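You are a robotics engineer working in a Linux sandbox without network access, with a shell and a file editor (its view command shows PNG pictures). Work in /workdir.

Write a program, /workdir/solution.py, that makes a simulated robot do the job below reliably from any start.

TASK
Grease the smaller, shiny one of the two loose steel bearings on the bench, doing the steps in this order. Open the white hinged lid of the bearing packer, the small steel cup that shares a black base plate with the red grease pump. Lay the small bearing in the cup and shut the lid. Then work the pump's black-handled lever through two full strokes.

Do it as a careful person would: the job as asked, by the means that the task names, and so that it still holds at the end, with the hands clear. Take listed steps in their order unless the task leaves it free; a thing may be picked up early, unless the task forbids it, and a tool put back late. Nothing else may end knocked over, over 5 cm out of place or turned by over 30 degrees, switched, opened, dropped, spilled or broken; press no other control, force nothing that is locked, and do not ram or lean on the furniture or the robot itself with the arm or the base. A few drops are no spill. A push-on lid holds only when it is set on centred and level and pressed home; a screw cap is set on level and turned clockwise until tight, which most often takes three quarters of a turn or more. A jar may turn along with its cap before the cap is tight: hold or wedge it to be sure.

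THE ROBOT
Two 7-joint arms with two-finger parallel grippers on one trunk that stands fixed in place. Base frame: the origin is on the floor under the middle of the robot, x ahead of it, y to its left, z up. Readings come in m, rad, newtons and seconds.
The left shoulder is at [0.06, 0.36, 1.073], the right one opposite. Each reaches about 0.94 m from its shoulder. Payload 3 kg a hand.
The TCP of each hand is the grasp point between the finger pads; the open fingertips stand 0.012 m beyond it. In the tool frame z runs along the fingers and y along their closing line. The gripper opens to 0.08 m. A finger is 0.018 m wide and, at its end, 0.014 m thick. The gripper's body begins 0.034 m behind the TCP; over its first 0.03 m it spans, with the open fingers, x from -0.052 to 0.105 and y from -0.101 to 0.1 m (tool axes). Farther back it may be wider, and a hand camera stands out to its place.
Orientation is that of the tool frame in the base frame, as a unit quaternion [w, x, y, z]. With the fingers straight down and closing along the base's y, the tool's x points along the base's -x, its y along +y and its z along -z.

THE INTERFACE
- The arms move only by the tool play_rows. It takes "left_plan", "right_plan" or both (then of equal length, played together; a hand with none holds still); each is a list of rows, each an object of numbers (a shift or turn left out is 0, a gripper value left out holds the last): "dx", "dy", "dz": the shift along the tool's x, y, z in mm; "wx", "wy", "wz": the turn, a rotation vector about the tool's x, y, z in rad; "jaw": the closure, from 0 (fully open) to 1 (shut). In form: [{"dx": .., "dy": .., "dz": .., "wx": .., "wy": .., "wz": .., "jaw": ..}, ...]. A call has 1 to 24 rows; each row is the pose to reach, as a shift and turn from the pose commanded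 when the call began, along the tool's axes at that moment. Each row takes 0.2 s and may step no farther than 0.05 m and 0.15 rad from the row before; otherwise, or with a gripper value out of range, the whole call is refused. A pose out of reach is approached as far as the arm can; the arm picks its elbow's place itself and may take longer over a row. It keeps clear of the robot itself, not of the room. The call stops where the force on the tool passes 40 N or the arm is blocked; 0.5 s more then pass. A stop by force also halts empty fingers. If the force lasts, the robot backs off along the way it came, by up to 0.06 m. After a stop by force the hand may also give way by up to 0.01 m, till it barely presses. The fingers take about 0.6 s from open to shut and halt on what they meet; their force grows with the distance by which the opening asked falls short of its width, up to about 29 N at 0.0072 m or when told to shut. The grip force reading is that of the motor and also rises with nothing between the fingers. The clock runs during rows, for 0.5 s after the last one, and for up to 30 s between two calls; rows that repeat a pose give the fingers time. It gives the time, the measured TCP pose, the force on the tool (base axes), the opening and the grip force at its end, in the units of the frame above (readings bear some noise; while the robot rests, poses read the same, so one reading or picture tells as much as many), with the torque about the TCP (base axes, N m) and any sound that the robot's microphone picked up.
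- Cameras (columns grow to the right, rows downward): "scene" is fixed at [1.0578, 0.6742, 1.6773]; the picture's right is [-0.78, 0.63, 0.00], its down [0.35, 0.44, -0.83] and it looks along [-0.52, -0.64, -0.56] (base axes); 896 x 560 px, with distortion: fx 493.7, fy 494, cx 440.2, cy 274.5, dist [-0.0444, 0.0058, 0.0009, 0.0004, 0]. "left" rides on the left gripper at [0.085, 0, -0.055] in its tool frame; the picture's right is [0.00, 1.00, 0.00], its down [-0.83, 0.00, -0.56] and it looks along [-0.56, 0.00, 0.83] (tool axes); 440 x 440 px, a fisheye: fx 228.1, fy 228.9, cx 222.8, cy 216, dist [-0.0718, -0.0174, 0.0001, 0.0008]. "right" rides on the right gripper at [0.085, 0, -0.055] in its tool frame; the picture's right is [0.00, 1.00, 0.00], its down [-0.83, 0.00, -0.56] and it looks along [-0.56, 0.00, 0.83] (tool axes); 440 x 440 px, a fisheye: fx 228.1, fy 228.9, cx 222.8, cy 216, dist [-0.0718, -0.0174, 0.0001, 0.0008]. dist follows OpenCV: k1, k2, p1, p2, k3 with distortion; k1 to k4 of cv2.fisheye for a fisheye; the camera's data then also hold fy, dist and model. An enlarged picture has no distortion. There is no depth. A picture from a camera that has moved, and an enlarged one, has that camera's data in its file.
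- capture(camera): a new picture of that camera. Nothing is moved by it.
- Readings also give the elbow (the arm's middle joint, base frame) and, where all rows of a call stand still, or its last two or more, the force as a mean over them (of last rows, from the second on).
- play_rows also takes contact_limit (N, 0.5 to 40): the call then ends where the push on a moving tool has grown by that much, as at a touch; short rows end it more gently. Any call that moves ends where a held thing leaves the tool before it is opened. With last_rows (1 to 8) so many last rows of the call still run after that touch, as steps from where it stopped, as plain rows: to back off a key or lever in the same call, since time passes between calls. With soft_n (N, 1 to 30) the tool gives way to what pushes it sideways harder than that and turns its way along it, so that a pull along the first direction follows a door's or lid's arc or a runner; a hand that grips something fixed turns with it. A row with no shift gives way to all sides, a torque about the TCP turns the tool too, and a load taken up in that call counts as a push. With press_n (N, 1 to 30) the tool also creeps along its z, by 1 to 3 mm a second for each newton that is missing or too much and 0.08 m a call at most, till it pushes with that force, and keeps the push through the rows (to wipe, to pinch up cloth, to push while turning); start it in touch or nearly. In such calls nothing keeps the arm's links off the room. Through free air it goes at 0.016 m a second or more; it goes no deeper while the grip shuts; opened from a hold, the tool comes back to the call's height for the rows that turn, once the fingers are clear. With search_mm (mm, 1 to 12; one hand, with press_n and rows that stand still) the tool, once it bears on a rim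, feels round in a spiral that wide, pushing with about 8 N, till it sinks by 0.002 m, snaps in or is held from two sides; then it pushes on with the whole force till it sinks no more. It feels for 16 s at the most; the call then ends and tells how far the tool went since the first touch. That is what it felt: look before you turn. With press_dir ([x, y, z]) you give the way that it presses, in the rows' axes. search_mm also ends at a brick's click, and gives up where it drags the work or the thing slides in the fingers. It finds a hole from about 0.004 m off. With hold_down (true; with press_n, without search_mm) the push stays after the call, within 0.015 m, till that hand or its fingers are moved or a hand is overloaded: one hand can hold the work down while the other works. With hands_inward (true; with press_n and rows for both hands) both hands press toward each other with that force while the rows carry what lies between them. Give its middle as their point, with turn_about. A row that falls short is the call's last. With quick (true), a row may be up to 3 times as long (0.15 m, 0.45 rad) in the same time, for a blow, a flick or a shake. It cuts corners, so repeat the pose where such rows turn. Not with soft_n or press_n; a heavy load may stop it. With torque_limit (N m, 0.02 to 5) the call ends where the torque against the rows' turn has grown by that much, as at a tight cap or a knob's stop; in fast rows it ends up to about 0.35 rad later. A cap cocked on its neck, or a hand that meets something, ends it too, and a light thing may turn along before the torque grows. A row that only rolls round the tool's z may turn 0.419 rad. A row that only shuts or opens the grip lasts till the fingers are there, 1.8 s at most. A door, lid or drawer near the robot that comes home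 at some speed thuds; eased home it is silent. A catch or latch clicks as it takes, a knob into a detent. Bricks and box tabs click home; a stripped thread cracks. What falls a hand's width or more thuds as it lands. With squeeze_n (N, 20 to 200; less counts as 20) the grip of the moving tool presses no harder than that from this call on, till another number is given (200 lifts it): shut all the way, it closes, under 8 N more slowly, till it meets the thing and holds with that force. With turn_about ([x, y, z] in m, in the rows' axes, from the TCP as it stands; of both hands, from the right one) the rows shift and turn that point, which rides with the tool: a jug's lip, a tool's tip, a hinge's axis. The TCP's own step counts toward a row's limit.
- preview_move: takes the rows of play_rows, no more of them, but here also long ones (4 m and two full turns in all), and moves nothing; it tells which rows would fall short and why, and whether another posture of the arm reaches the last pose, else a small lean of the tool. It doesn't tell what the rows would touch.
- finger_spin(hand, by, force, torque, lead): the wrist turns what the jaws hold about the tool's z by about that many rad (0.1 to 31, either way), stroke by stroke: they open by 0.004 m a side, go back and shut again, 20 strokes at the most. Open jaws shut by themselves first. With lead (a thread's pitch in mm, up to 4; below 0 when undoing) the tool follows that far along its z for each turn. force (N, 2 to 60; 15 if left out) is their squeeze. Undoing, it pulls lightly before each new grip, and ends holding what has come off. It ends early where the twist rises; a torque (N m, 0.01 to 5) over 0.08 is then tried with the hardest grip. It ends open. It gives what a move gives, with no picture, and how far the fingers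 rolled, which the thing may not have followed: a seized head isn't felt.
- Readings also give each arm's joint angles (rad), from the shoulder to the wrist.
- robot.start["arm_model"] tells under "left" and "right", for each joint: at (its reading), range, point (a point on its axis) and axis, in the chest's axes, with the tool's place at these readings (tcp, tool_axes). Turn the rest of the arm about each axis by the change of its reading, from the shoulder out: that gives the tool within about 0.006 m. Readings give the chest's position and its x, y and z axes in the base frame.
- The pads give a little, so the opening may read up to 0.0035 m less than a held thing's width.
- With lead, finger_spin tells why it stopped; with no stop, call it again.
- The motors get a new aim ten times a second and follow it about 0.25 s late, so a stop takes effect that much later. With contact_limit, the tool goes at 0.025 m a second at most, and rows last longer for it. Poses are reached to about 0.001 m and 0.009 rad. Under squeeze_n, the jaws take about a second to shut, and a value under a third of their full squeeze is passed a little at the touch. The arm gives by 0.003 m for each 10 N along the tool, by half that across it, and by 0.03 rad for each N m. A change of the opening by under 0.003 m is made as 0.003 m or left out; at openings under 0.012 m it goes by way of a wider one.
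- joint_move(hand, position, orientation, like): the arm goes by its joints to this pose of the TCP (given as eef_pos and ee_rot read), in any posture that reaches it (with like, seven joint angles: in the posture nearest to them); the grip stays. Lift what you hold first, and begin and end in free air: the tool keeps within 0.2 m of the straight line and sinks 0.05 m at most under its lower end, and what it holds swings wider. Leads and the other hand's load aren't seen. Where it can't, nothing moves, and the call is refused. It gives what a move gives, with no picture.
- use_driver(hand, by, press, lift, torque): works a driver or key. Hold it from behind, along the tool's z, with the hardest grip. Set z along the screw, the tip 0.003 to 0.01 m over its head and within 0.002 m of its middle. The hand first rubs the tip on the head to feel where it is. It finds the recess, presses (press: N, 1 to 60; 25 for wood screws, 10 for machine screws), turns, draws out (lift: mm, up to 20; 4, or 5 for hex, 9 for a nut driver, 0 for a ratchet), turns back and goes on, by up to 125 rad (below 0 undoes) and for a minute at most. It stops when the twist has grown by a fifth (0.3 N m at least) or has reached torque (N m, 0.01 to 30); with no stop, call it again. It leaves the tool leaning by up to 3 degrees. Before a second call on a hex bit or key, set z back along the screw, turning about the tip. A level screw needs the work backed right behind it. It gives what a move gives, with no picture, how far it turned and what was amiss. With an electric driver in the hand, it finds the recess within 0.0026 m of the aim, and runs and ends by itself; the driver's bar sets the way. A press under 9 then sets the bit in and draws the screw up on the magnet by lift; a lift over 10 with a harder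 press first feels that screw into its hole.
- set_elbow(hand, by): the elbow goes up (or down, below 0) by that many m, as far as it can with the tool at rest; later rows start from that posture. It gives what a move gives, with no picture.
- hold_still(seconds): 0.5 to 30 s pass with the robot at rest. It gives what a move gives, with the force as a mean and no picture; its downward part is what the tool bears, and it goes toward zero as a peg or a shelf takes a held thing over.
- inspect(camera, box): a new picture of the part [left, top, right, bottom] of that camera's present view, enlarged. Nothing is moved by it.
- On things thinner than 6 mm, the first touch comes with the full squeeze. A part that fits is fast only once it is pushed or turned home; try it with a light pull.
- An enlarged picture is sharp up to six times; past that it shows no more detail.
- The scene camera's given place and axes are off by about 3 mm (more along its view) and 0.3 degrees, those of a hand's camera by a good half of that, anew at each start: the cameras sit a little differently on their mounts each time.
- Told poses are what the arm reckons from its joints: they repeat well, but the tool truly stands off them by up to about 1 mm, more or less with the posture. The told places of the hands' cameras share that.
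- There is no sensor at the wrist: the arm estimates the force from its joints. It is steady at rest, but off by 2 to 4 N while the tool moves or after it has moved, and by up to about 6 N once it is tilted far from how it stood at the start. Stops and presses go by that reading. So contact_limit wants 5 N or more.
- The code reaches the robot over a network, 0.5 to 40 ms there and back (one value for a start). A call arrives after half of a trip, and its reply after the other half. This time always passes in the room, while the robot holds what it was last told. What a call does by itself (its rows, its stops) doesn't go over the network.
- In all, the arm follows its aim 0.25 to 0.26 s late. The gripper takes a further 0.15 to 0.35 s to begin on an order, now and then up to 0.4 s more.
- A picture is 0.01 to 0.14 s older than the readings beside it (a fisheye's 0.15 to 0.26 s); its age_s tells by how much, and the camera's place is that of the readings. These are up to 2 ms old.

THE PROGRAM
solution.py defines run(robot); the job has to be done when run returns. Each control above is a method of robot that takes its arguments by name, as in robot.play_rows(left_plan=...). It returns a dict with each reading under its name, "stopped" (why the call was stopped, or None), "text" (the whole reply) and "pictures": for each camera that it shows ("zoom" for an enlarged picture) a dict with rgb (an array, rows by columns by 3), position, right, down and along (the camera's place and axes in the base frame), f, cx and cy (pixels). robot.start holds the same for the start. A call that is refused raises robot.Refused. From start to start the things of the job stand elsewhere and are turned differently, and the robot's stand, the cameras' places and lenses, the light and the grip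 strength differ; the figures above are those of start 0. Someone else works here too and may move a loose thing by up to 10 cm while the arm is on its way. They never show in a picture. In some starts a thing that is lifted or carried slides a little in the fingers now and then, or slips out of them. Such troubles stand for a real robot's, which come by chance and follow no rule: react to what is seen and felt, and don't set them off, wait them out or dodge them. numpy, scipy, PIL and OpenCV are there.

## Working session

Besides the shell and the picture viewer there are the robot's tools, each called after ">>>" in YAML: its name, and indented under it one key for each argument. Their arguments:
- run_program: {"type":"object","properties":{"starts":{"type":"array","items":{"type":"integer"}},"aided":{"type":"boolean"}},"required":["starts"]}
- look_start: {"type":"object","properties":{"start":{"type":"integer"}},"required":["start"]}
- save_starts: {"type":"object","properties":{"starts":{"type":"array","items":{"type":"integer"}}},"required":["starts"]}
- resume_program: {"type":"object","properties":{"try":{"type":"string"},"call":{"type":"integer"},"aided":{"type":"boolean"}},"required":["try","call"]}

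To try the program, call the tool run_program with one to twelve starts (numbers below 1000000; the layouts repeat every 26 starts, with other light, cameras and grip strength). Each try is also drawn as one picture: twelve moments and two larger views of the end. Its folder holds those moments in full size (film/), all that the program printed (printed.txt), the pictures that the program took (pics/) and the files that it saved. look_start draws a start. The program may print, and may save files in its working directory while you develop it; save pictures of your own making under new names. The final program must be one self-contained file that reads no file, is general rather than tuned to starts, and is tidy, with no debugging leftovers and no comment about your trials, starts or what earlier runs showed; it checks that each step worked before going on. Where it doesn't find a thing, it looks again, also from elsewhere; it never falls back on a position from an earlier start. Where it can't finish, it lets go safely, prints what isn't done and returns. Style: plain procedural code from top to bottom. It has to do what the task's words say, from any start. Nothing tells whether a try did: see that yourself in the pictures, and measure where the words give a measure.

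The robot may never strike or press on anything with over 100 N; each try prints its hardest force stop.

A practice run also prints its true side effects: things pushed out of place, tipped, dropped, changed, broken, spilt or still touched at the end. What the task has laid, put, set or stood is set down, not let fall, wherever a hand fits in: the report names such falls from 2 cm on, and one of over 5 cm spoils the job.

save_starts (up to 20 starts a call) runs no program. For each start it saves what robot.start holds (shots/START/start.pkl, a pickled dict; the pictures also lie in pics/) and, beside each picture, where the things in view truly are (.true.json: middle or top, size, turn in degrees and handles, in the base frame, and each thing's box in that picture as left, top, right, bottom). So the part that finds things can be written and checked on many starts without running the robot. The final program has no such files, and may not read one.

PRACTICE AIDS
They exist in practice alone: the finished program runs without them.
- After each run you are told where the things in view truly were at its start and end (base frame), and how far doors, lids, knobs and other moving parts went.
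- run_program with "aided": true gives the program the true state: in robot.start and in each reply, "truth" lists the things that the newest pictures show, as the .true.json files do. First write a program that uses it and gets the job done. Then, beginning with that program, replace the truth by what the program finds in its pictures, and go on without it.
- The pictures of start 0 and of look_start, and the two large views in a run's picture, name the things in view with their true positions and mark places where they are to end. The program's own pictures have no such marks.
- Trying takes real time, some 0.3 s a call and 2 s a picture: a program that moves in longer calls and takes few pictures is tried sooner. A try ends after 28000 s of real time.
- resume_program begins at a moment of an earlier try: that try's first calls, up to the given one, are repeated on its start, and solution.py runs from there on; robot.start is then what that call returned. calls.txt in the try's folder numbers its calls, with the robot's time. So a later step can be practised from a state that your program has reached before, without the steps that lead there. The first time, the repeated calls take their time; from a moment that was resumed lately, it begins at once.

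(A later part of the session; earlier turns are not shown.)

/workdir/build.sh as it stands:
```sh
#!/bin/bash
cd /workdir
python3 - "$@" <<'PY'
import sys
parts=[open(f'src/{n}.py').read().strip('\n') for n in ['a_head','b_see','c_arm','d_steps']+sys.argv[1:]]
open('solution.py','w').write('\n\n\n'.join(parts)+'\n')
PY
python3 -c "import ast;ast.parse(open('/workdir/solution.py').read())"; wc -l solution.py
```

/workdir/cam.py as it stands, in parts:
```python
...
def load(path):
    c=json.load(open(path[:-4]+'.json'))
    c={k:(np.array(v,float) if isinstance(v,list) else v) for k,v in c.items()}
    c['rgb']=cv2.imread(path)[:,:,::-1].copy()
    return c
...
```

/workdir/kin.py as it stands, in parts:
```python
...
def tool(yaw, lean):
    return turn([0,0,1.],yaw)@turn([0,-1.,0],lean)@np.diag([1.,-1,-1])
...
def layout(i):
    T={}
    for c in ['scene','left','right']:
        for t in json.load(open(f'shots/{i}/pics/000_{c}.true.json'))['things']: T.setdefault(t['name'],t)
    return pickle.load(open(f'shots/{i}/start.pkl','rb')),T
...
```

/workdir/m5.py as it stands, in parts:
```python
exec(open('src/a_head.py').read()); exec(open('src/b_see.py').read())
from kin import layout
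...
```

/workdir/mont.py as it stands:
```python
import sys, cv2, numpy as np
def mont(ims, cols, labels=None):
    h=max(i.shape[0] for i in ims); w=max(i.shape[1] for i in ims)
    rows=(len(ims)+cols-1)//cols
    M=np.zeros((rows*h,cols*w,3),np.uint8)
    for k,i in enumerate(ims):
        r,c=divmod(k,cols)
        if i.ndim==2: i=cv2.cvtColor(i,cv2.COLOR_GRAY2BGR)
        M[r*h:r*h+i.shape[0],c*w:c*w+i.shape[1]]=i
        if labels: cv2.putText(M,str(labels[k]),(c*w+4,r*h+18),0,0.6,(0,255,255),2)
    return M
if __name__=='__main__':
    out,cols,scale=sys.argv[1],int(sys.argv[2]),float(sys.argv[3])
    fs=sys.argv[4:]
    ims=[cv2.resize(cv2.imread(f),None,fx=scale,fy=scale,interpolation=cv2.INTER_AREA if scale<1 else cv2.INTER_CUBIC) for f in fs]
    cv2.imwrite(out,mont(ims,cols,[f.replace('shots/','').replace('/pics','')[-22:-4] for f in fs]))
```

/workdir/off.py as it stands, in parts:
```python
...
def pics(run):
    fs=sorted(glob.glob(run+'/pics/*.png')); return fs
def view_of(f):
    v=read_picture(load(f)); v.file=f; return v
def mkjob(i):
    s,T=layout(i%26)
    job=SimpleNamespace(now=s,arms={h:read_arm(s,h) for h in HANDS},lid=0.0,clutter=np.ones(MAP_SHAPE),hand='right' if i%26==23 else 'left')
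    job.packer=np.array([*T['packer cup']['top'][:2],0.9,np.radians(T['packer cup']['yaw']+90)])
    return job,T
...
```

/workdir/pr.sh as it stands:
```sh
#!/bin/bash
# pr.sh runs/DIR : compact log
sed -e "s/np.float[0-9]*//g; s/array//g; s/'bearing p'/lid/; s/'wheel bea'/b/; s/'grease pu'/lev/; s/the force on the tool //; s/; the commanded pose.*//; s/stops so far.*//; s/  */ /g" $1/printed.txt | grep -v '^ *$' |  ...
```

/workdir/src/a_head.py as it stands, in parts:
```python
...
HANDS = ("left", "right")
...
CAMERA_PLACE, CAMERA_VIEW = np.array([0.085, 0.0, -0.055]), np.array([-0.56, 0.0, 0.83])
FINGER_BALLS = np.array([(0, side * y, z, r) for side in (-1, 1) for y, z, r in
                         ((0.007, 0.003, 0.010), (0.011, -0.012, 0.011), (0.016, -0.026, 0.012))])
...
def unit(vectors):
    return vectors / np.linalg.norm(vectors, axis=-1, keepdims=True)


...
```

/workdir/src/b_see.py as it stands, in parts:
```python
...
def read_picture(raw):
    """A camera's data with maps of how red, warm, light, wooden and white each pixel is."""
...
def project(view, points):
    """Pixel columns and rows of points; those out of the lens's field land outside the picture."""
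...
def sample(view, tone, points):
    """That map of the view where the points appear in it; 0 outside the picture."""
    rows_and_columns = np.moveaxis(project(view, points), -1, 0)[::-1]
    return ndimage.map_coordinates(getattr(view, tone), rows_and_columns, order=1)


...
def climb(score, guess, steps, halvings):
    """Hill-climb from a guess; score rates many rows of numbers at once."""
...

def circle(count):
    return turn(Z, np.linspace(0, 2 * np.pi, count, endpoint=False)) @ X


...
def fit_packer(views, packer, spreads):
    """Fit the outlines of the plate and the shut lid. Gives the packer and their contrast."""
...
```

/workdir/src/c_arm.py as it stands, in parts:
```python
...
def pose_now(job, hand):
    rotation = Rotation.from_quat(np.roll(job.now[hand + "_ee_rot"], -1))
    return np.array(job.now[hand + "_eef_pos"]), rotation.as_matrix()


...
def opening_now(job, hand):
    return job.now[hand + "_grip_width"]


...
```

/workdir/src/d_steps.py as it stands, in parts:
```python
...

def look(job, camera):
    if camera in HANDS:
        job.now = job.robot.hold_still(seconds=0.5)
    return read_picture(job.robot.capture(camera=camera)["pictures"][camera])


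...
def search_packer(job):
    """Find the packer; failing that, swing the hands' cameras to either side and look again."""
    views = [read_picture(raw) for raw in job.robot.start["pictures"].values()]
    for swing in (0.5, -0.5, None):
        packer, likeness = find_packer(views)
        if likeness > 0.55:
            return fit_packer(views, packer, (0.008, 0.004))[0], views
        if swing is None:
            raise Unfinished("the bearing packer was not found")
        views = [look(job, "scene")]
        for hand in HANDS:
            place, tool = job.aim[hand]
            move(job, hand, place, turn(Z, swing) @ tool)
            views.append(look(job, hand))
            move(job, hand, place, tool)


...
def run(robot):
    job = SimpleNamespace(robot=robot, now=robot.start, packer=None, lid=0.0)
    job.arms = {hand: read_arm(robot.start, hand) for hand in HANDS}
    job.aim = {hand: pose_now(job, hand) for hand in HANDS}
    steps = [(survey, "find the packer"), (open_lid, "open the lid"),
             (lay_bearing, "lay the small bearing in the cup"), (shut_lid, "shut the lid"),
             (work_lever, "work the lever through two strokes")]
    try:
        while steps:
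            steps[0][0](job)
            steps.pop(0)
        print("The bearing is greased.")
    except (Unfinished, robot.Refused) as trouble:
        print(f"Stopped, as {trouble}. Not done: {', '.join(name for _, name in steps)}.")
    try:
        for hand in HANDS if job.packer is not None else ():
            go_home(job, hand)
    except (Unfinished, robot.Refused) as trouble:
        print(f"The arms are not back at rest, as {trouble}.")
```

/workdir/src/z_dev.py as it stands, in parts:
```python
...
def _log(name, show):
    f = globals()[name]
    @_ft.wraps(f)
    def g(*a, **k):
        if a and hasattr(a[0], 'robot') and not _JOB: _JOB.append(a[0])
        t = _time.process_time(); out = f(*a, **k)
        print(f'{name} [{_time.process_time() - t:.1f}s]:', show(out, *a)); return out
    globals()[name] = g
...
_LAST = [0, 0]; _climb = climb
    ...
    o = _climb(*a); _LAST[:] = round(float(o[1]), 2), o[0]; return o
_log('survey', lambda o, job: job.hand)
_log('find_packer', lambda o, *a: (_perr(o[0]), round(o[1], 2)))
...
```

```bash
cd /workdir; ./pr.sh runs/014_start10 | sed -n '/#82 /,/#105 /p' | cut -c1-130; echo; ./pr.sh runs/014_start2 | sed -n '/plan_carry/,/pick_bearing.*XX/p' | sed -n '8,24p' | cut -c1-150; echo;  ./pr.sh runs/014_start11 | sed -n '/pick_bearing/,/bearing_in_cup/p'| cut -c1-150; echo; ./pr.sh runs/014_start5 | sed -n '/lid_angle.*105/,/plan_carry/p'| grep -v 'join\|play'| cut -c1-150
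```

```text
 #82 t=121.2 play r n=1 p=[-0.1313 -0.1297 0.282 ] F=[-0.7, -0.8, 1.4] w=0.0201 g=34.4 
 #83 t=124.9 play r n=16 p=[-0.1486 -0.1298 0.2114] F=[2.9, -0.3, 17.1] w=0.0201 g=34.3 
 #84 t=126.2 play r n=4 p=[-0.1489 -0.1299 0.2089] F=[2.8, 0.3, 19.2] w=0.0201 g=34.0 
 #85 t=127.5 play r n=4 p=[-0.149 -0.1297 0.2064] F=[3.8, 0.8, 20.0] w=0.0201 g=34.5 
 #86 t=128.8 play r n=4 p=[-0.1486 -0.1299 0.204 ] F=[4.7, -1.3, 19.2] w=0.0201 g=34.1 
 #87 t=130.1 play r n=4 p=[-0.1489 -0.1297 0.2025] F=[2.4, -0.4, 19.6] w=0.0201 g=33.9 
 #88 t=131.4 play r n=4 p=[-0.1488 -0.1298 0.1998] F=[2.1, 0.0, 20.3] w=0.0201 g=34.1 
 #89 t=132.7 play r n=4 p=[-0.1488 -0.1298 0.1976] F=[2.8, 0.4, 22.9] w=0.0201 g=34.0 
 #90 t=134.0 play r n=4 p=[-0.1487 -0.1298 0.1955] F=[1.9, 0.2, 23.0] w=0.0201 g=34.4 heard: thud
 #91 t=135.3 play r n=4 p=[-0.1484 -0.1301 0.1929] F=[0.4, -2.0, 21.1] w=0.0201 g=34.2 
 #92 t=136.6 play r n=4 p=[-0.1482 -0.1297 0.1923] F=[3.4, -2.0, 25.2] w=0.0201 g=33.7 
 #93 t=140.5 play r n=17 p=[-0.132 -0.1299 0.2826] F=[-3.6, -0.8, -3.7] w=0.0201 g=33.9 
stroke [0.0s]: True
 #94 t=144.3 play r n=16 p=[-0.1491 -0.1298 0.2128] F=[2.3, -0.4, 18.5] w=0.0201 g=34.7 
 #95 t=145.6 play r n=4 p=[-0.1493 -0.1298 0.2101] F=[0.5, -0.1, 18.6] w=0.0201 g=34.4 
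 #96 t=146.9 play r n=4 p=[-0.1494 -0.1296 0.208 ] F=[0.5, 1.1, 19.6] w=0.0201 g=33.7 
 #97 t=148.2 play r n=4 p=[-0.1494 -0.1299 0.2057] F=[1.2, 0.7, 19.9] w=0.0201 g=33.9 
 #98 t=149.5 play r n=4 p=[-0.1494 -0.1296 0.2034] F=[-2.8, -3.0, 20.0] w=0.0201 g=33.8 
 #99 t=150.8 play r n=4 p=[-0.1493 -0.1298 0.201 ] F=[-2.9, -1.0, 20.8] w=0.0201 g=33.8 
 #100 t=152.1 play r n=4 p=[-0.1492 -0.1297 0.1991] F=[-3.0, -1.6, 21.6] w=0.0201 g=33.8 
 #101 t=153.4 play r n=4 p=[-0.149 -0.1298 0.1964] F=[-2.0, -2.4, 21.7] w=0.0201 g=33.9 heard: thud
 #102 t=154.7 play r n=4 p=[-0.149 -0.1297 0.1938] F=[-2.1, -2.3, 21.9] w=0.0201 g=34.1 
 #103 t=156.2 play r n=4 p=[-0.1492 -0.13 0.1999] F=[5.2, 0.0, 16.9] w=0.0201 g=33.7 stopped in row 4 (right hand): passed its lim
 #104 t=159.9 play r n=16 p=[-0.1327 -0.1298 0.2816] F=[3.2, 0.9, 8.0] w=0.0201 g=33.5 
stroke [0.0s]: True
 #105 t=162.1 play r n=1 p=[-0.1322 -0.1297 0.2831] F=[-1.3, -0.6, -0.9] w=0.0601 g=0.1 

 #44 capture left {lid: 105.0, b: ([0.793, 0.28, 0.907], 0), lev: -0.0}
find_bearing [0.0s]: ((([0.7923, 0.2803, 0.9155]), 'err mm', ([-0.7, 0.3, 1.5])), 0.37)
 #45 t=59.9 play l n=7 p=[-0.0084 0.2116 0.0175] F=[-1.1, 0.1, 0.9] w=0.0718 g=0.1 
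 #46 t=61.7 play l n=1 p=[-0.0079 0.2113 0.0179] F=[-2.4, 0.4, -0.6] w=0.047 g=44.9 
pick_bearing [0.1s]: True
 #47 t=62.9 play l n=24 p=[-0.0089 0.2106 0.0905] F=[-0.5, -0.1, 1.0] w=0.0094 g=0.1 stopped in row 4 (left hand): the held thing left the tool
 #48 t=64.9 play l n=2 p=[-0.0082 0.2105 0.1254] F=[-1.2, 0.0, -1.3] w=0.0 g=34.6 
 #50 capture left {lid: 105.0, b: ([0.793, 0.279, 0.907], 0), lev: -0.0}
find_bearing [0.0s]: (None, 0.0)
bearing_in_cup [0.0s]: False
 #51 capture scene {lid: 105.0, b: ([0.793, 0.279, 0.907], 0), lev: -0.0}
 #53 capture left {lid: 105.0, b: ([0.793, 0.279, 0.907], 0), lev: -0.0}
 #55 capture right {lid: 105.0, b: ([0.793, 0.279, 0.907], 0), lev: -0.0}
find_bearing [0.3s]: ((([0.7913, 0.2753, 0.9155]), 'err mm', ([-1.7, -3.7, 1.5])), 0.47)
choose_path [0.0s]: ('left', 48, ([ 0.01, 0.24, 0.13, 1.83, -0.17, 0.56, -2.9 ]), (0.068))
 #56 t=70.1 play l n=1 p=[-0.0083 0.2104 0.1252] F=[-1.2, -0.1, -1.2] w=0.0795 g=0.1 
 #57 t=72.5 join l dj=0.03 p=[-0.0355 0.2059 0.214 ] F=[-1.0, 2.0, -0.7] w=0.0795 g=0.0 

pick_bearing [0.1s]: True
 #49 t=71.7 play l n=16 p=[0.0001 0.0001 0.1141] F=[1.3, 0.6, -0.6] w=0.0463 g=45.5 
 #51 capture left {lid: 105.0, b: ([0.807, 0.066, 1.003], 0), lev: -0.0}
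fit_bearing [0.0s]: ((([0.8023, 0.0665, 1.0121]), 'err mm', ([-4.7, 0.5, 2.1])), 'moved', ([ 2.1, -3. , -1.4]), 'tilt', ([-0.01, 0.01]), 0.15)
 #52 t=73.7 play l n=2 p=[-0.0027 0.003 0.1131] F=[1.3, 0.8, -1.1] w=0.0463 g=45.3 
 #53 t=76.7 play l n=12 p=[-0.0024 0.0032 0.0912] F=[1.6, 0.6, -0.3] w=0.0463 g=45.1 
 #55 capture left {lid: 105.0, b: ([0.804, 0.069, 0.98], 0), lev: -0.0}
fit_bearing [0.0s]: ((([0.7992, 0.0695, 0.9894]), 'err mm', ([-4.8, 0.5, 2.4])), 'moved', ([ 1.1, -3. , -1.1]), 'tilt', ([-0.02, 0.01]), 0.13)
 #56 t=78.5 play l n=1 p=[-0.0011 0.0032 0.0904] F=[1.3, 0.5, -0.3] w=0.0463 g=45.4 
 #57 t=80.2 play l n=6 p=[-0.0013 0.0032 0.0808] F=[0.5, 0.2, -1.2] w=0.0463 g=45.5 
 #58 t=81.2 play l n=1 p=[-0.0012 0.0032 0.0808] F=[0.8, -0.5, -1.6] w=0.0563 g=0.1 
 #59 t=82.5 play l n=4 p=[-0. -0.0002 0.1137] F=[1.4, -1.0, -0.8] w=0.0563 g=0.0 
 #61 capture left {lid: 105.0, b: ([0.806, 0.069, 0.957], 0), lev: -0.0}
find_bearing [0.0s]: ((([0.7988, 0.0705, 0.9675]), 'err mm', ([-7.2, 1.5, 3.5])), 0.3)
fit_bearing [0.0s]: ((([0.8026, 0.0688, 0.9647]), 'err mm', ([-3.4, -0.2, 0.7])), 'moved', ([ 3.9, -1.8, -2.8]), 'tilt', ([ 0. , -0.01]), 0.34)
bearing_in_cup [0.1s]: True

lid_angle [0.2s]: 105.0
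 #27 capture scene {lid: 105.0, b: ([0.678, 0.093, 0.907], 0), lev: -0.0}
 #29 capture left {lid: 105.0, b: ([0.678, 0.093, 0.907], 0), lev: -0.0}
 #31 capture right {lid: 105.0, b: ([0.678, 0.093, 0.907], 0), lev: -0.0}
find_bearing [0.3s]: (None, 0.09)
choose_path [0.0s]: ('left', 50, ([ 0.02, 0.23, 0.01, 2.02, -0.25, 0.11, -2.87]), (0.069))
 #35 capture left {lid: 105.0, b: ([0.678, 0.093, 0.907], 0), lev: -0.0}
find_bearing [0.1s]: (None, 0.0)
choose_path [0.0s]: ('left', 48, ([ 0.22, 0.52, 0.05, 1.47, -0.25, 0.66, -2.72]), (0.063))
 #39 capture left {lid: 105.0, b: ([0.678, 0.093, 0.907], 0), lev: -0.0}
find_bearing [0.1s]: ((([0.678 , 0.092 , 0.9125]), 'err mm', ([ 0. , -1. , -1.5])), 0.22)
choose_path [0.0s]: ('left', 48, ([ 0.45, 0.08, -0. , 2.02, -0.4 , 0.6 , -2.41]), (0.048))
 #45 capture left {lid: 105.0, b: ([0.678, 0.093, 0.907], 0), lev: -0.0}
find_bearing [0.0s]: ((([0.6785, 0.093 , 0.9125]), 'err mm', ([ 0.5, 0. , -1.5])), 0.45)
plan_carry [1.2s]: ('left', 'margin', (0.017), 'lean', 38, 'yaws', [-15, -15], 'mid', ([-0.0865, -0.0131, 0.1035]), 'bearing', ([-0.173 , -0.0262, 0.0
```

```bash
cd /workdir; ls runs/014_start11/pics/*.png | tr '\n' ' '; python3 - <<'E'
import glob,cv2,numpy as np
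fs=sorted(glob.glob('/workdir/runs/014_start11/pics/*.png'))[-6:-1]
ims=[cv2.resize(cv2.imread(f)[150:400,100:350],None,fx=1.6,fy=1.6) for f in fs]
cv2.imwrite('/workdir/view/a.png',np.hstack(ims))
E
./pr.sh runs/014_start11 | sed -n '/plan_carry/,/pick_bearing/p'| cut -c1-150
```

```text
runs/014_start11/pics/000_left.png runs/014_start11/pics/000_right.png runs/014_start11/pics/000_scene.png runs/014_start11/pics/005_left.png runs/014_start11/pics/011_left.png runs/014_start11/pics/016_left.png runs/014_start11/pics/036_left.png runs/014_start11/pics/037_scene.png runs/014_start11/pics/039_left.png runs/014_start11/pics/041_right.png runs/014_start11/pics/046_left.png runs/014_start11/pics/052_left.png runs/014_start11/pics/056_left.png runs/014_start11/pics/062_left.png runs/014_start11/pics/067_left.png runs/014_start11/pics/074_left.png runs/014_start11/pics/098_left.png plan_carry [1.1s]: ('left', 'margin', (0.013), 'lean', -22, 'yaws', [150, 150], 'mid', ([0.022 , 0.0685, 0.143 ]), 'bearing', ([0.0439, 0.137 , 0.014 
 #39 t=54.1 play l n=1 p=[0.0168 0.1366 0.2136] F=[1.7, 1.3, 1.0] w=0.0719 g=0.0 
 #40 t=58.0 join l dj=0.01 p=[0.0456 0.1364 0.213 ] F=[1.6, 0.6, 0.5] w=0.0719 g=0.1 
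 #41 t=59.0 join l dj=0.00 p=[0.0439 0.137 0.0932] F=[1.4, -0.7, 1.0] w=0.0719 g=0.1 
 #43 capture left {lid: 105.0, b: ([0.843, 0.206, 0.907], 0), lev: -0.0}
find_bearing [0.0s]: ((([0.8363, 0.207 , 0.9175]), 'err mm', ([-6.7, 1. , 3.5])), 0.36)
 #44 t=63.2 play l n=13 p=[0.0361 0.1376 0.0421] F=[1.4, 0.7, 0.7] w=0.0719 g=0.1 
 #46 capture left {lid: 105.0, b: ([0.843, 0.206, 0.907], 0), lev: -0.0}
find_bearing [0.0s]: ((([0.8358, 0.208 , 0.9175]), 'err mm', ([-7.2, 2. , 3.5])), 0.33)
 #47 t=66.2 play l n=7 p=[0.0355 0.1385 0.0177] F=[2.3, 0.7, 0.0] w=0.0719 g=0.1 
 #48 t=67.8 play l n=1 p=[0.0354 0.1384 0.0177] F=[2.1, 0.6, 0.0] w=0.0463 g=45.2 
pick_bearing [0.1s]: True
```

View /workdir/view/a.png

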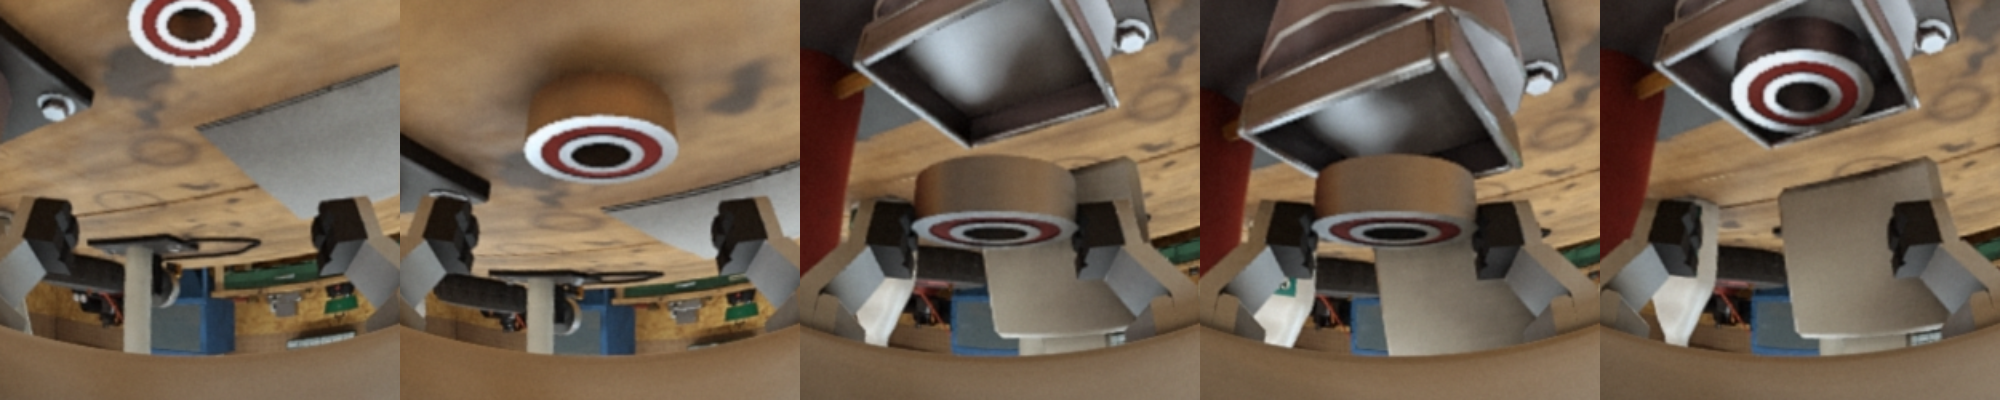

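```bash
cd /workdir; cat > t6.py <<'E'
from off import *
ims=[]
for i in (11,5,12):
    fs=pics(f'runs/014_start{i}')
    f=fs[3]; im=cv2.imread(f); v=view_of(f)
    raw=load(f)
    v.place=CAMERA_PLACE; al=unit(CAMERA_VIEW); v.axes=np.array([Y,np.cross(al,Y),al])
    k=7; crop=cv2.resize(im[255:345,85:365],None,fx=k,fy=k,interpolation=cv2.INTER_CUBIC)
    crop=np.uint8(255*(crop/255.)**0.6)
    for s in (-1,1):
        for p in product((-0.009,0.009),(0.04*s,0.054*s),(-0.008,0.012)):
            q=(project(v,np.array(p))-[85,255]+0.5)*k; cv2.circle(crop,tuple(q.astype(int)),3,(0,255,0) if abs(p[1])<0.05 else (0,0,255),-1)
    ims.append(crop)
cv2.imwrite('view/a.png',np.vstack(ims)); print(open(f[:-3]+'json').read())
E
python3 t6.py
```

```text
{"position": [0.7858, 0.222, 1.2001], "right": [0.0122, -0.9999, 0.0007], "down": [-0.9499, -0.0119, -0.3123], "along": [0.3123, 0.0032, -0.95], "f": 228.1, "cx": 222.8, "cy": 216.0, "fy": 228.9, "dist": [-0.0718, -0.0174, 0.0001, 0.0008], "model": "fisheye", "age_s": 0.202}
```

View /workdir/view/a.png

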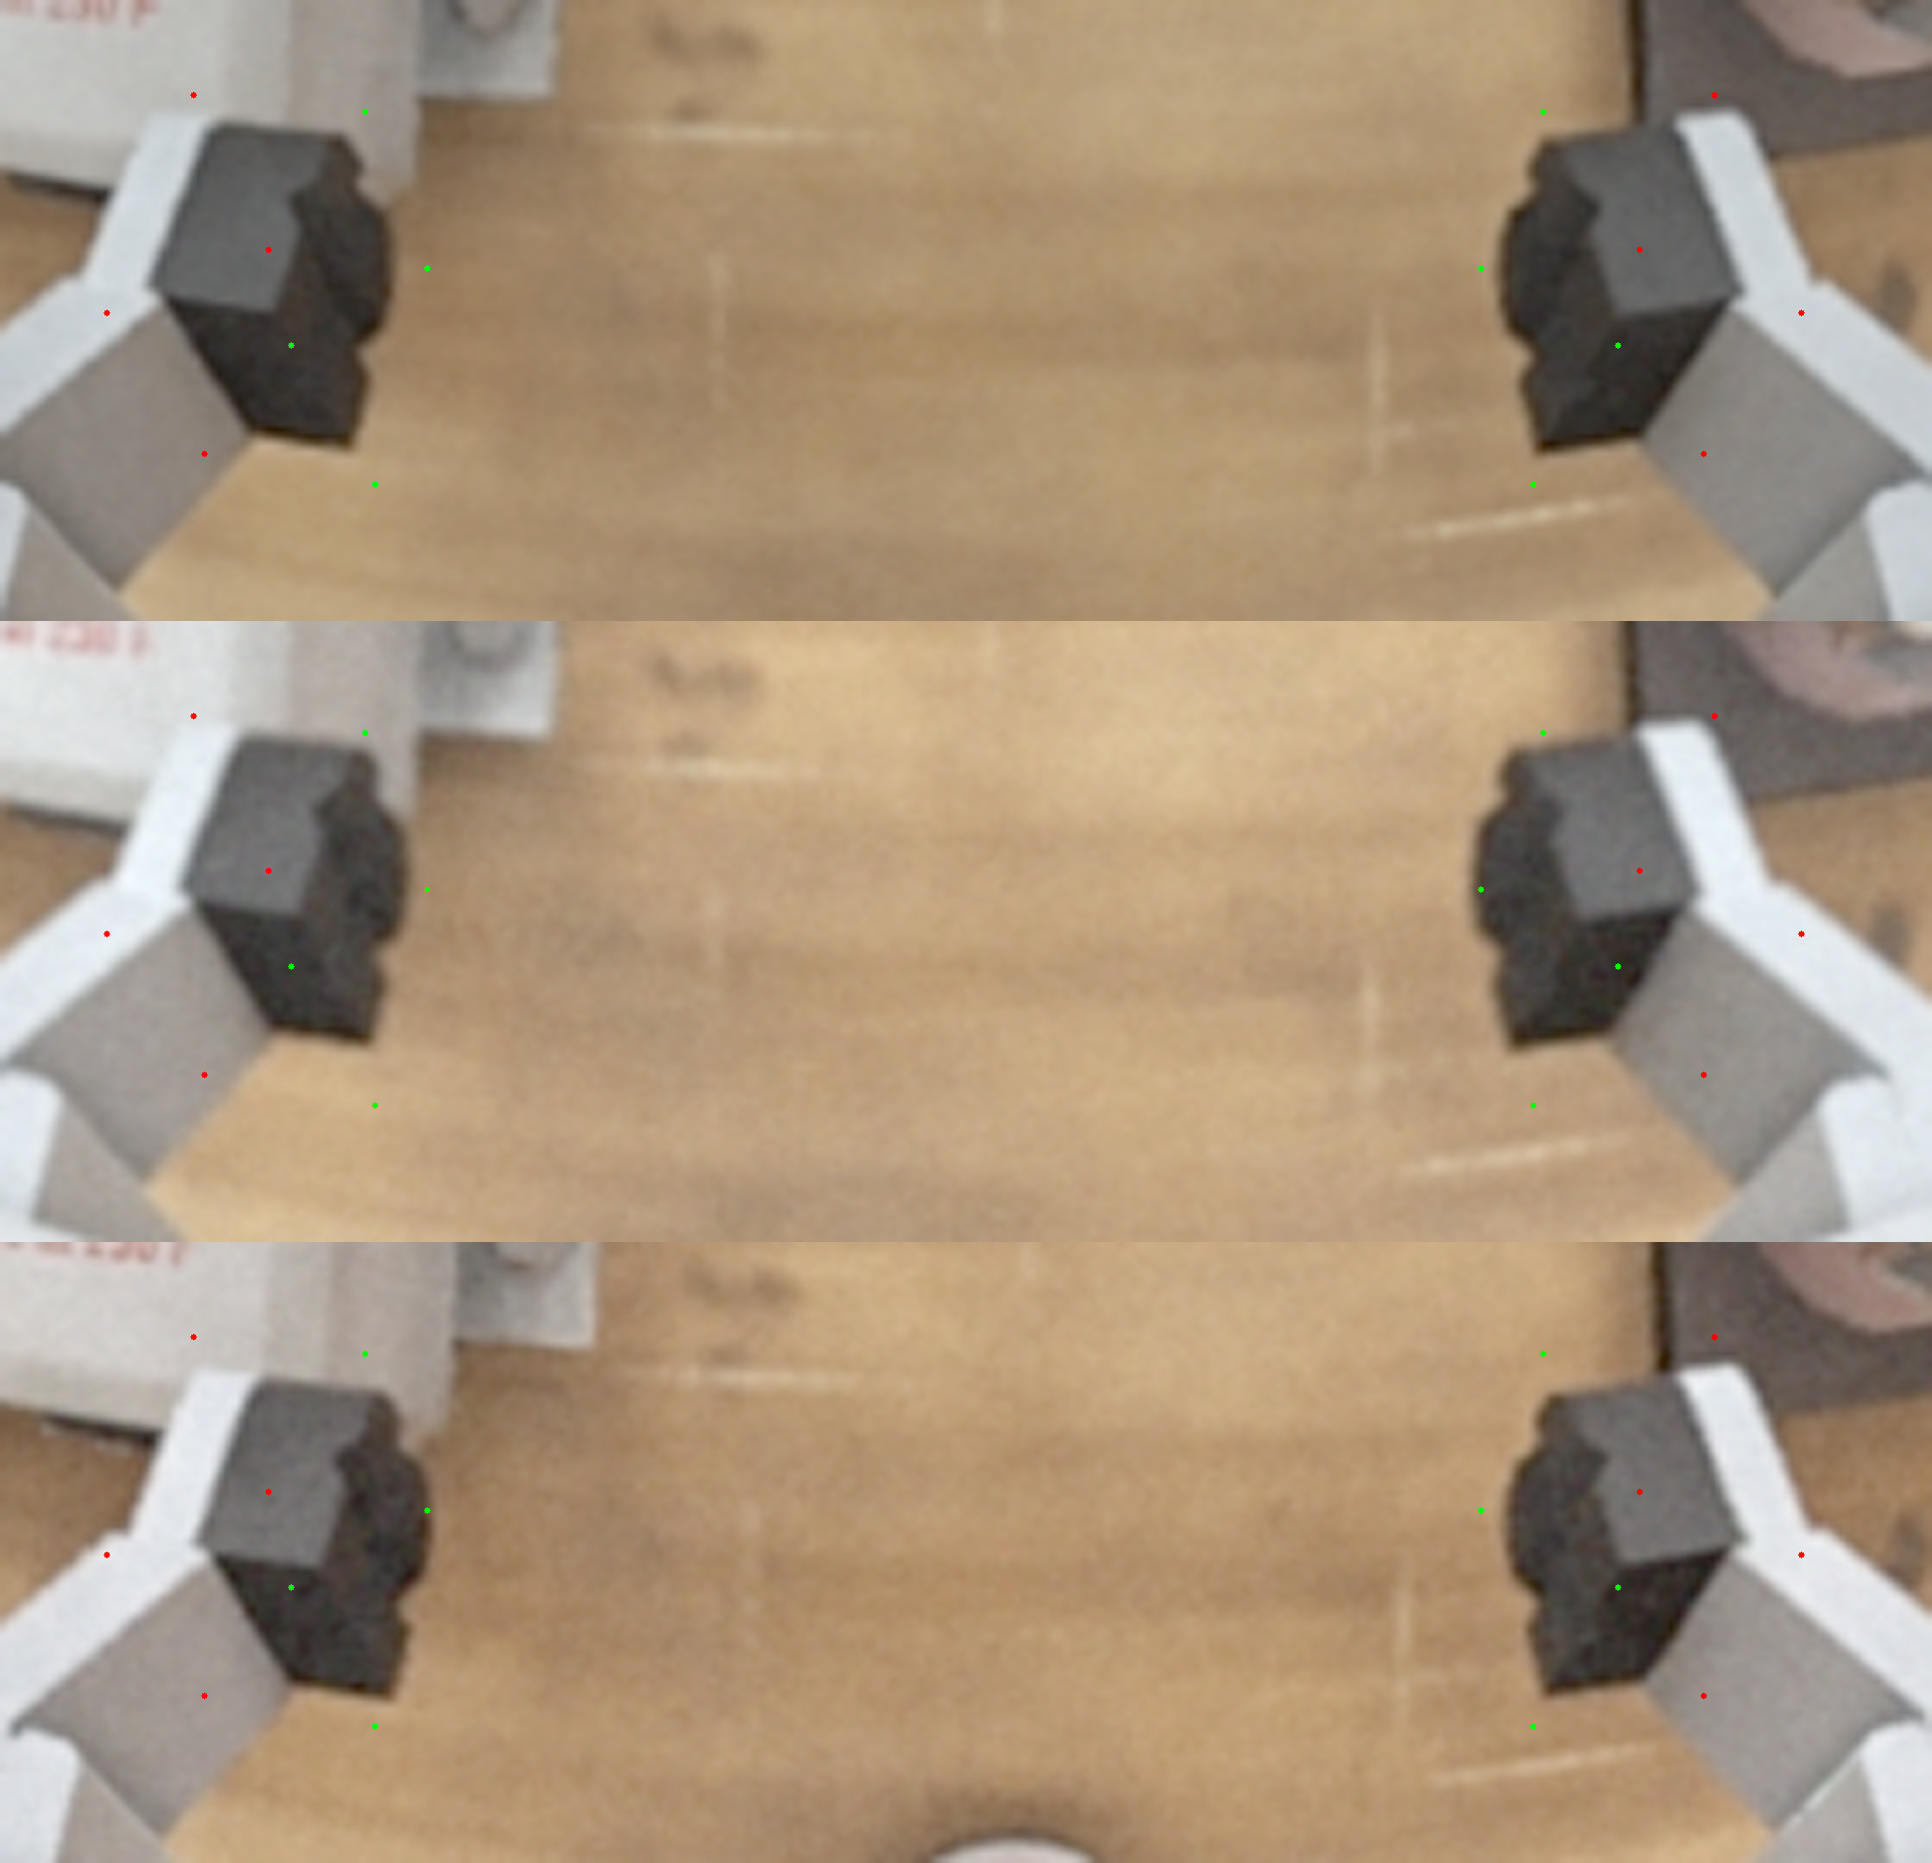

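```bash
cd /workdir; cat > t7.py <<'E'
from off import *
from scipy.optimize import minimize
def pose(s,h): return np.array(s[h+'_eef_pos']),Rotation.from_quat(np.roll(s[h+'_ee_rot'],-1)).as_matrix()
def contrast(view,place,tool,E,shifts,spread):
    edge=np.linspace(E[:-1],E[1:],9)[1:-1].reshape(-1,3)
    pad,finger=(sample(view,'light',place+(np.vstack([p,p*[1,-1,1]])-shifts[:,None])@tool.T) for p in (edge-spread*Y,edge+spread*Y))
    return ((finger-pad)/(finger+pad+0.05)).mean(1)
def mount(view,place,tool,E):
    grid=np.mgrid[-7:8,-7:8,-7:8].reshape(3,-1).T/1000
    g=grid[contrast(view,place,tool,E,grid,0.001).argmax()]
    return climb(lambda s:contrast(view,place,tool,E,s,0.0007),g,[0.0005]*3,3)
if __name__=='__main__':
    D=[]
    for i in range(26):
        s,T=layout(i)
        for h in HANDS: D.append((view_of(f'shots/{i}/pics/000_{h}.png'),*pose(s,h)))
    def mk(p): return np.array([[p[0],p[1],p[2]],[p[0],p[3],p[4]],[p[0]-0.0175,p[5],p[6]]])
    p=np.array([0.009,0.0515,0.011,0.0505,-0.006,0.0505,-0.006])
    for it in range(4):
        E=mk(p); R=[mount(*d,E) for d in D]; S=np.array([r[0] for r in R])
        print((E*1000).round(2).tolist(),'mean',S.mean(0)*1000,'sd',S.std(0)*1000,'score',np.min([r[1] for r in R]).round(2),np.mean([r[1] for r in R]).round(3))
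        m=S.mean(0)*[1,0,1]; S=S-m; p=p-[m[0],0,m[2],0,m[2],0,m[2]]
        f=lambda q:-np.mean([contrast(*d,mk(p+np.array([0,q[0],0,q[1],0,q[2],0])/1000),s[None],0.0007)[0] for d,s in zip(D,S)])
        q=minimize(f,np.zeros(3),method='Nelder-Mead',options=dict(initial_simplex=np.vstack([np.zeros(3),np.eye(3)*0.4]),xatol=0.02)).x
        p=p+np.array([0,q[0],0,q[1],0,q[2],0])/1000
    al=unit(CAMERA_VIEW); A=np.array([Y,np.cross(al,Y),al]); print('cam-frame mean',(S@A.T).mean(0)*1000,'sd',(S@A.T).std(0)*1000, 'max',np.abs(S@A.T).max(0)*1000)
E
python3 t7.py
```

```text
[[9.0, 51.5, 11.0], [9.0, 50.5, -6.0], [-8.5, 50.5, -6.0]] mean [ 2.599  0.111 -2.498] sd [1.624 1.298 1.842] score 0.34 0.4
[[6.4, 51.09, 13.5], [6.4, 50.81, -3.5], [-11.1, 50.24, -3.5]] mean [-0.01   0.113 -0.031] sd [1.637 1.295 1.847] score 0.34 0.407
[[6.41, 51.05, 13.53], [6.41, 50.83, -3.47], [-11.09, 50.28, -3.47]] mean [-0.01   0.108 -0.036] sd [1.628 1.296 1.852] score 0.34 0.408
[[6.42, 51.04, 13.56], [6.42, 50.83, -3.44], [-11.08, 50.32, -3.44]] mean [-0.01   0.108 -0.019] sd [1.631 1.296 1.843] score 0.34 0.408
cam-frame mean [ 0.108  0.    -0.   ] sd [1.296 1.219 2.138] max [3.375 3.077 4.812]
```

```bash
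cd /workdir; cat > t8.py <<'E'
from t7 import *
E=np.array([[9,49.3,11.3],[9,49.1,-5.1],[-7.9,48.6,-5.1]])/1000
al=unit(CAMERA_VIEW); A=np.array([Y,np.cross(al,Y),al])
E0=[];E1=[]
for run in sorted(glob.glob('runs/01[34]_start*')):
    i=int(run.split('start')[1]); job,T=mkjob(i); F=pics(run); h=job.hand
    V=[view_of(f) for f in F[3:6]]; V0=view_of(run+f'/pics/000_{h}.png')
    def tl(v):
        tool=v.axes.T@A; return v.place-tool@CAMERA_PLACE,tool
    S=np.array([mount(v,*tl(v),E)[0] for v in [V0]+V])
    sc=np.array([1e3,1e3,1e3,57.3])
    p0=fit_packer(V,job.packer+[.003,-.003,.002,0],(0.004,0.002))[0]
    for v in V: v.place=v.place+tl(v)[1]@S[0]
    p1=fit_packer(V,job.packer+[.003,-.003,.002,0],(0.004,0.002))[0]
    E0.append((p0-job.packer)*sc);E1.append((p1-job.packer)*sc)
    print(i,(S[0]@A.T*1000).round(1),'spread',(S.std(0)*1000).round(1),E0[-1].round(1),E1[-1].round(1))
print(np.mean(E0,0),np.std(E0,0),np.mean(E1,0),np.std(E1,0))
E
python3 t8.py
```

```text
1 [-0.2  0.5 -1. ] spread [0.1 0.  0.1] [ 1.8 -2.   0.   0. ] [ 1.  -1.7  0.7  0. ]
21 [ 0.6  0.1 -1.6] spread [0.1 0.  0.1] [1.  0.8 0.2 0.1] [0.8 0.3 1.5 0.1]
23 [ 0.1  1.8 -0.6] spread [0.1 0.  0.1] [ 1.2 -1.8  0.2 -0.1] [-0.  -0.8  0.2 -0.1]
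4 [-1.8  1.5  0.7] spread [0.1 0.1 0.1] [ 1.2 -0.8  2.   0.1] [0.2 1.  1.  0. ]
0 [-1.1 -0.1  0.7] spread [0.  0.  0.1] [-0.5 -2.5  1.5  0. ] [-0.2 -1.5  0.8  0. ]
10 [ 1.   0.1 -1.1] spread [0.  0.1 0.1] [ 1.2  0.3 -0.2  0.1] [ 0.8 -0.8  0.5  0.1]
11 [0.6 0.9 2.7] spread [0.1 0.1 0.1] [ 0.5 -0.5  3.3 -0.1] [ 0.  -1.3  0.8 -0.1]
12 [-1.1 -0.8 -0.4] spread [0.1 0.  0.1] [-2.2 -1.5 -0.  -0.1] [-1.5 -0.5  0.5 -0.1]
2 [ 0.8 -0.6  1.1] spread [0.1 0.  0.1] [-0.2 -0.8  1.5 -0.1] [ 0.5 -1.5  1.  -0.1]
3 [-0.8  0.9  1.1] spread [0.1 0.  0.1] [ 1.5 -1.2  2.5  0.1] [ 0.8 -0.5  1.5  0.1]
5 [ 1.1  0.5 -2.8] spread [0.1 0.1 0.1] [ 1.5 -0.5 -1.5  0.1] [ 0.8 -2.   0.   0.1]
6 [ 0.5 -0.6 -0.4] spread [0.1 0.  0.1] [ 1.   1.  -0.3 -0.3] [ 1.2  0.5  0.5 -0.1]
7 [ 0.6 -0.8  0.7] spread [0.1 0.  0.1] [2.2 1.8 1.2 0.1] [3.  1.3 1.  0.1]
8 [1.8 1.8 0.9] spread [0.1 0.1 0.2] [ 1.   1.8  2.3 -0.1] [-0.5  0.   1.  -0.1]
9 [-0.8  0.4 -2.9] spread [0.1 0.1 0.1] [ 2.2 -0.3 -1.8 -0.1] [ 1.5  0.   0.  -0.1]
[ 0.9   -0.417  0.733 -0.019] [1.121 1.264 1.401 0.147] [ 0.55  -0.5    0.733 -0.019] [0.98  0.962 0.442 0.127]
```

```bash
cd /workdir; python3 - <<'E'
s=open('src/a_head.py').read()
s=s.replace("""FINGER_BALLS = np""","""PAD_EDGE = np.array([[0.0086, 0.0093, 0.0119], [0.0086, 0.0091, -0.0045], [-0.0083, 0.0086, -0.0045]])
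FINGER_BALLS = np""",1)
open('src/a_head.py','w').write(s)
s=open('src/b_see.py').read()
s=s.replace('''def circle(count):''','''def mount_error(view, place, tool, opening):
    """How far a hand's camera sits off its told place, in the tool frame, going by the dark pads."""
    edge = np.linspace(PAD_EDGE[:-1], PAD_EDGE[1:], 9)[1:-1].reshape(-1, 3) + opening / 2 * Y

    def contrast(shifts):
        sides = [np.vstack([side, side * [1, -1, 1]]) for side in (edge - 0.0008 * Y, edge + 0.0008 * Y)]
        pad, finger = (sample(view, "light", place + (side - shifts[:, None]) @ tool.T) for side in sides)
        return np.mean((finger - pad) / (finger + pad + 0.05), axis=1)

    shifts = np.mgrid[-8:9, -8:9, -8:9].reshape(3, -1).T / 1000
    shift, best = climb(contrast, shifts[np.argmax(contrast(shifts))], 0.0005, 3)
    return shift if best > 0.2 else np.zeros(3)


def circle(count):''',1)
open('src/b_see.py','w').write(s)
s=open('src/d_steps.py').read()
s=s.replace('''def look(job, camera):
    if camera in HANDS:
        job.now = job.robot.hold_still(seconds=0.5)
    return read_picture(job.robot.capture(camera=camera)["pictures"][camera])
''','''def view_from(job, camera, reply):
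    """The picture in a reply. A hand's first picture also tells where its camera truly sits."""
    view = read_picture(reply["pictures"][camera])
    if camera in HANDS:
        place, tool = pose_now(job, camera)
        if camera not in job.mounts:
            job.mounts[camera] = mount_error(view, place, tool, opening_now(job, camera))
        view.place += tool @ job.mounts[camera]
    return view


def look(job, camera):
    if camera in HANDS:
        job.now = job.robot.hold_still(seconds=0.5)
    return view_from(job, camera, job.robot.capture(camera=camera))
''',1)
s=s.replace('''views = [read_picture(raw) for raw in job.robot.start["pictures"].values()]''','''views = [view_from(job, camera, job.robot.start) for camera in ("scene", *HANDS)]''')
s=s.replace("packer=None, lid=0.0)","mounts={}, packer=None, lid=0.0)")
open('src/d_steps.py','w').write(s)
s=open('src/z_dev.py').read()
s=s.replace("_log('survey'","_log('mount_error', lambda o, *a: ((o * 1000).round(1), _LAST[0]))\n_log('survey'")
open('src/z_dev.py','w').write(s)
E
./build.sh z_dev; for d in runs/014_start* runs/013_start*; do echo -n "$d "; ./pr.sh $d | grep 'play r n=16' | grep -o 'F=[^]]*]' | head -2 | tr '\n' ' ';  ./pr.sh $d | grep -o 'b: ([^]]*]' | uniq | head -3 | tr '\n' ' '; echo; done
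```

```text
1040 solution.py
runs/014_start0 F=[1.4, 5.8, 17.2] F=[-0.1, 6.7, 15.2] b: ([0.836, 0.232, 0.907] b: ([0.824, 0.3, 0.907] b: ([0.8, 0.118, 1.003] 
runs/014_start10 F=[2.9, -0.3, 17.1] F=[2.3, -0.4, 18.5] b: ([0.892, 0.198, 0.907] b: ([0.849, 0.072, 1.003] b: ([0.851, 0.073, 0.981] 
runs/014_start11 F=[-0.5, 1.8, 17.2] F=[-7.1, 2.0, 17.8] b: ([0.843, 0.206, 0.907] b: ([0.807, 0.066, 1.003] b: ([0.804, 0.069, 0.98] 
runs/014_start12 F=[6.1, 2.9, 15.5] F=[0.6, 0.8, 15.5] b: ([0.693, 0.211, 0.907] b: ([0.85, 0.019, 1.003] b: ([0.851, 0.02, 0.98] 
runs/014_start2 F=[-0.6, -2.5, 16.3] F=[-3.9, -3.0, 17.3] b: ([0.793, 0.28, 0.907] b: ([0.793, 0.279, 0.907] b: ([0.8, 0.071, 1.003] 
runs/014_start3 F=[-2.3, -0.4, 12.2] F=[-4.3, -0.6, 12.9] b: ([0.779, 0.182, 0.907] b: ([0.75, 0.02, 1.003] b: ([0.753, 0.019, 0.98] 
runs/014_start5 F=[7.5, 3.1, 16.4] F=[4.2, 0.3, 16.2] b: ([0.678, 0.093, 0.907] b: ([0.745, 0.141, 0.907] b: ([0.85, 0.12, 1.004] 
runs/014_start6 F=[4.0, -4.4, 13.5] F=[-2.1, -3.3, -0.3] b: ([0.814, 0.328, 0.907] b: ([0.745, 0.28, 0.907] b: ([0.8, 0.121, 1.003] 
runs/014_start7 F=[-3.3, -6.1, 21.1] F=[-4.3, -5.5, 21.1] b: ([0.623, 0.102, 0.907] b: ([0.751, 0.072, 1.003] b: ([0.752, 0.071, 0.981] 
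runs/014_start8 F=[-7.7, -8.1, 15.1] F=[-6.7, -7.1, 13.8] b: ([0.722, 0.203, 0.907] b: ([0.75, 0.022, 1.002] b: ([0.751, 0.021, 0.979] 
runs/014_start9 F=[2.4, 6.2, 16.7] F=[-3.6, 2.1, 16.5] b: ([0.817, 0.242, 0.907] b: ([0.75, 0.069, 1.003] b: ([0.751, 0.07, 0.98] 
runs/013_start1 F=[4.0, 1.9, 16.9] F=[-0.2, 2.8, -0.4] b: ([0.768, 0.117, 0.907] b: ([0.749, 0.019, 1.004] b: ([0.751, 0.02, 0.98] 
runs/013_start21 F=[-1.4, -1.3, 19.0] F=[-5.2, -3.0, 17.7] b: ([0.741, -0.039, 0.907] b: ([0.851, 0.02, 1.003] b: ([0.852, 0.021, 0.98] 
runs/013_start23 F=[-0.1, 1.0, -1.7] F=[-5.0, -3.0, 19.6] b: ([0.771, -0.377, 0.907] b: ([0.686, -0.515, 1.003] b: ([0.687, -0.517, 0.98] 
runs/013_start4 F=[-2.6, -1.2, 12.3] F=[-3.8, 0.5, 14.3] b: ([0.851, 0.325, 0.907] b: ([0.748, 0.071, 1.004] b: ([0.753, 0.07, 0.981] 
```

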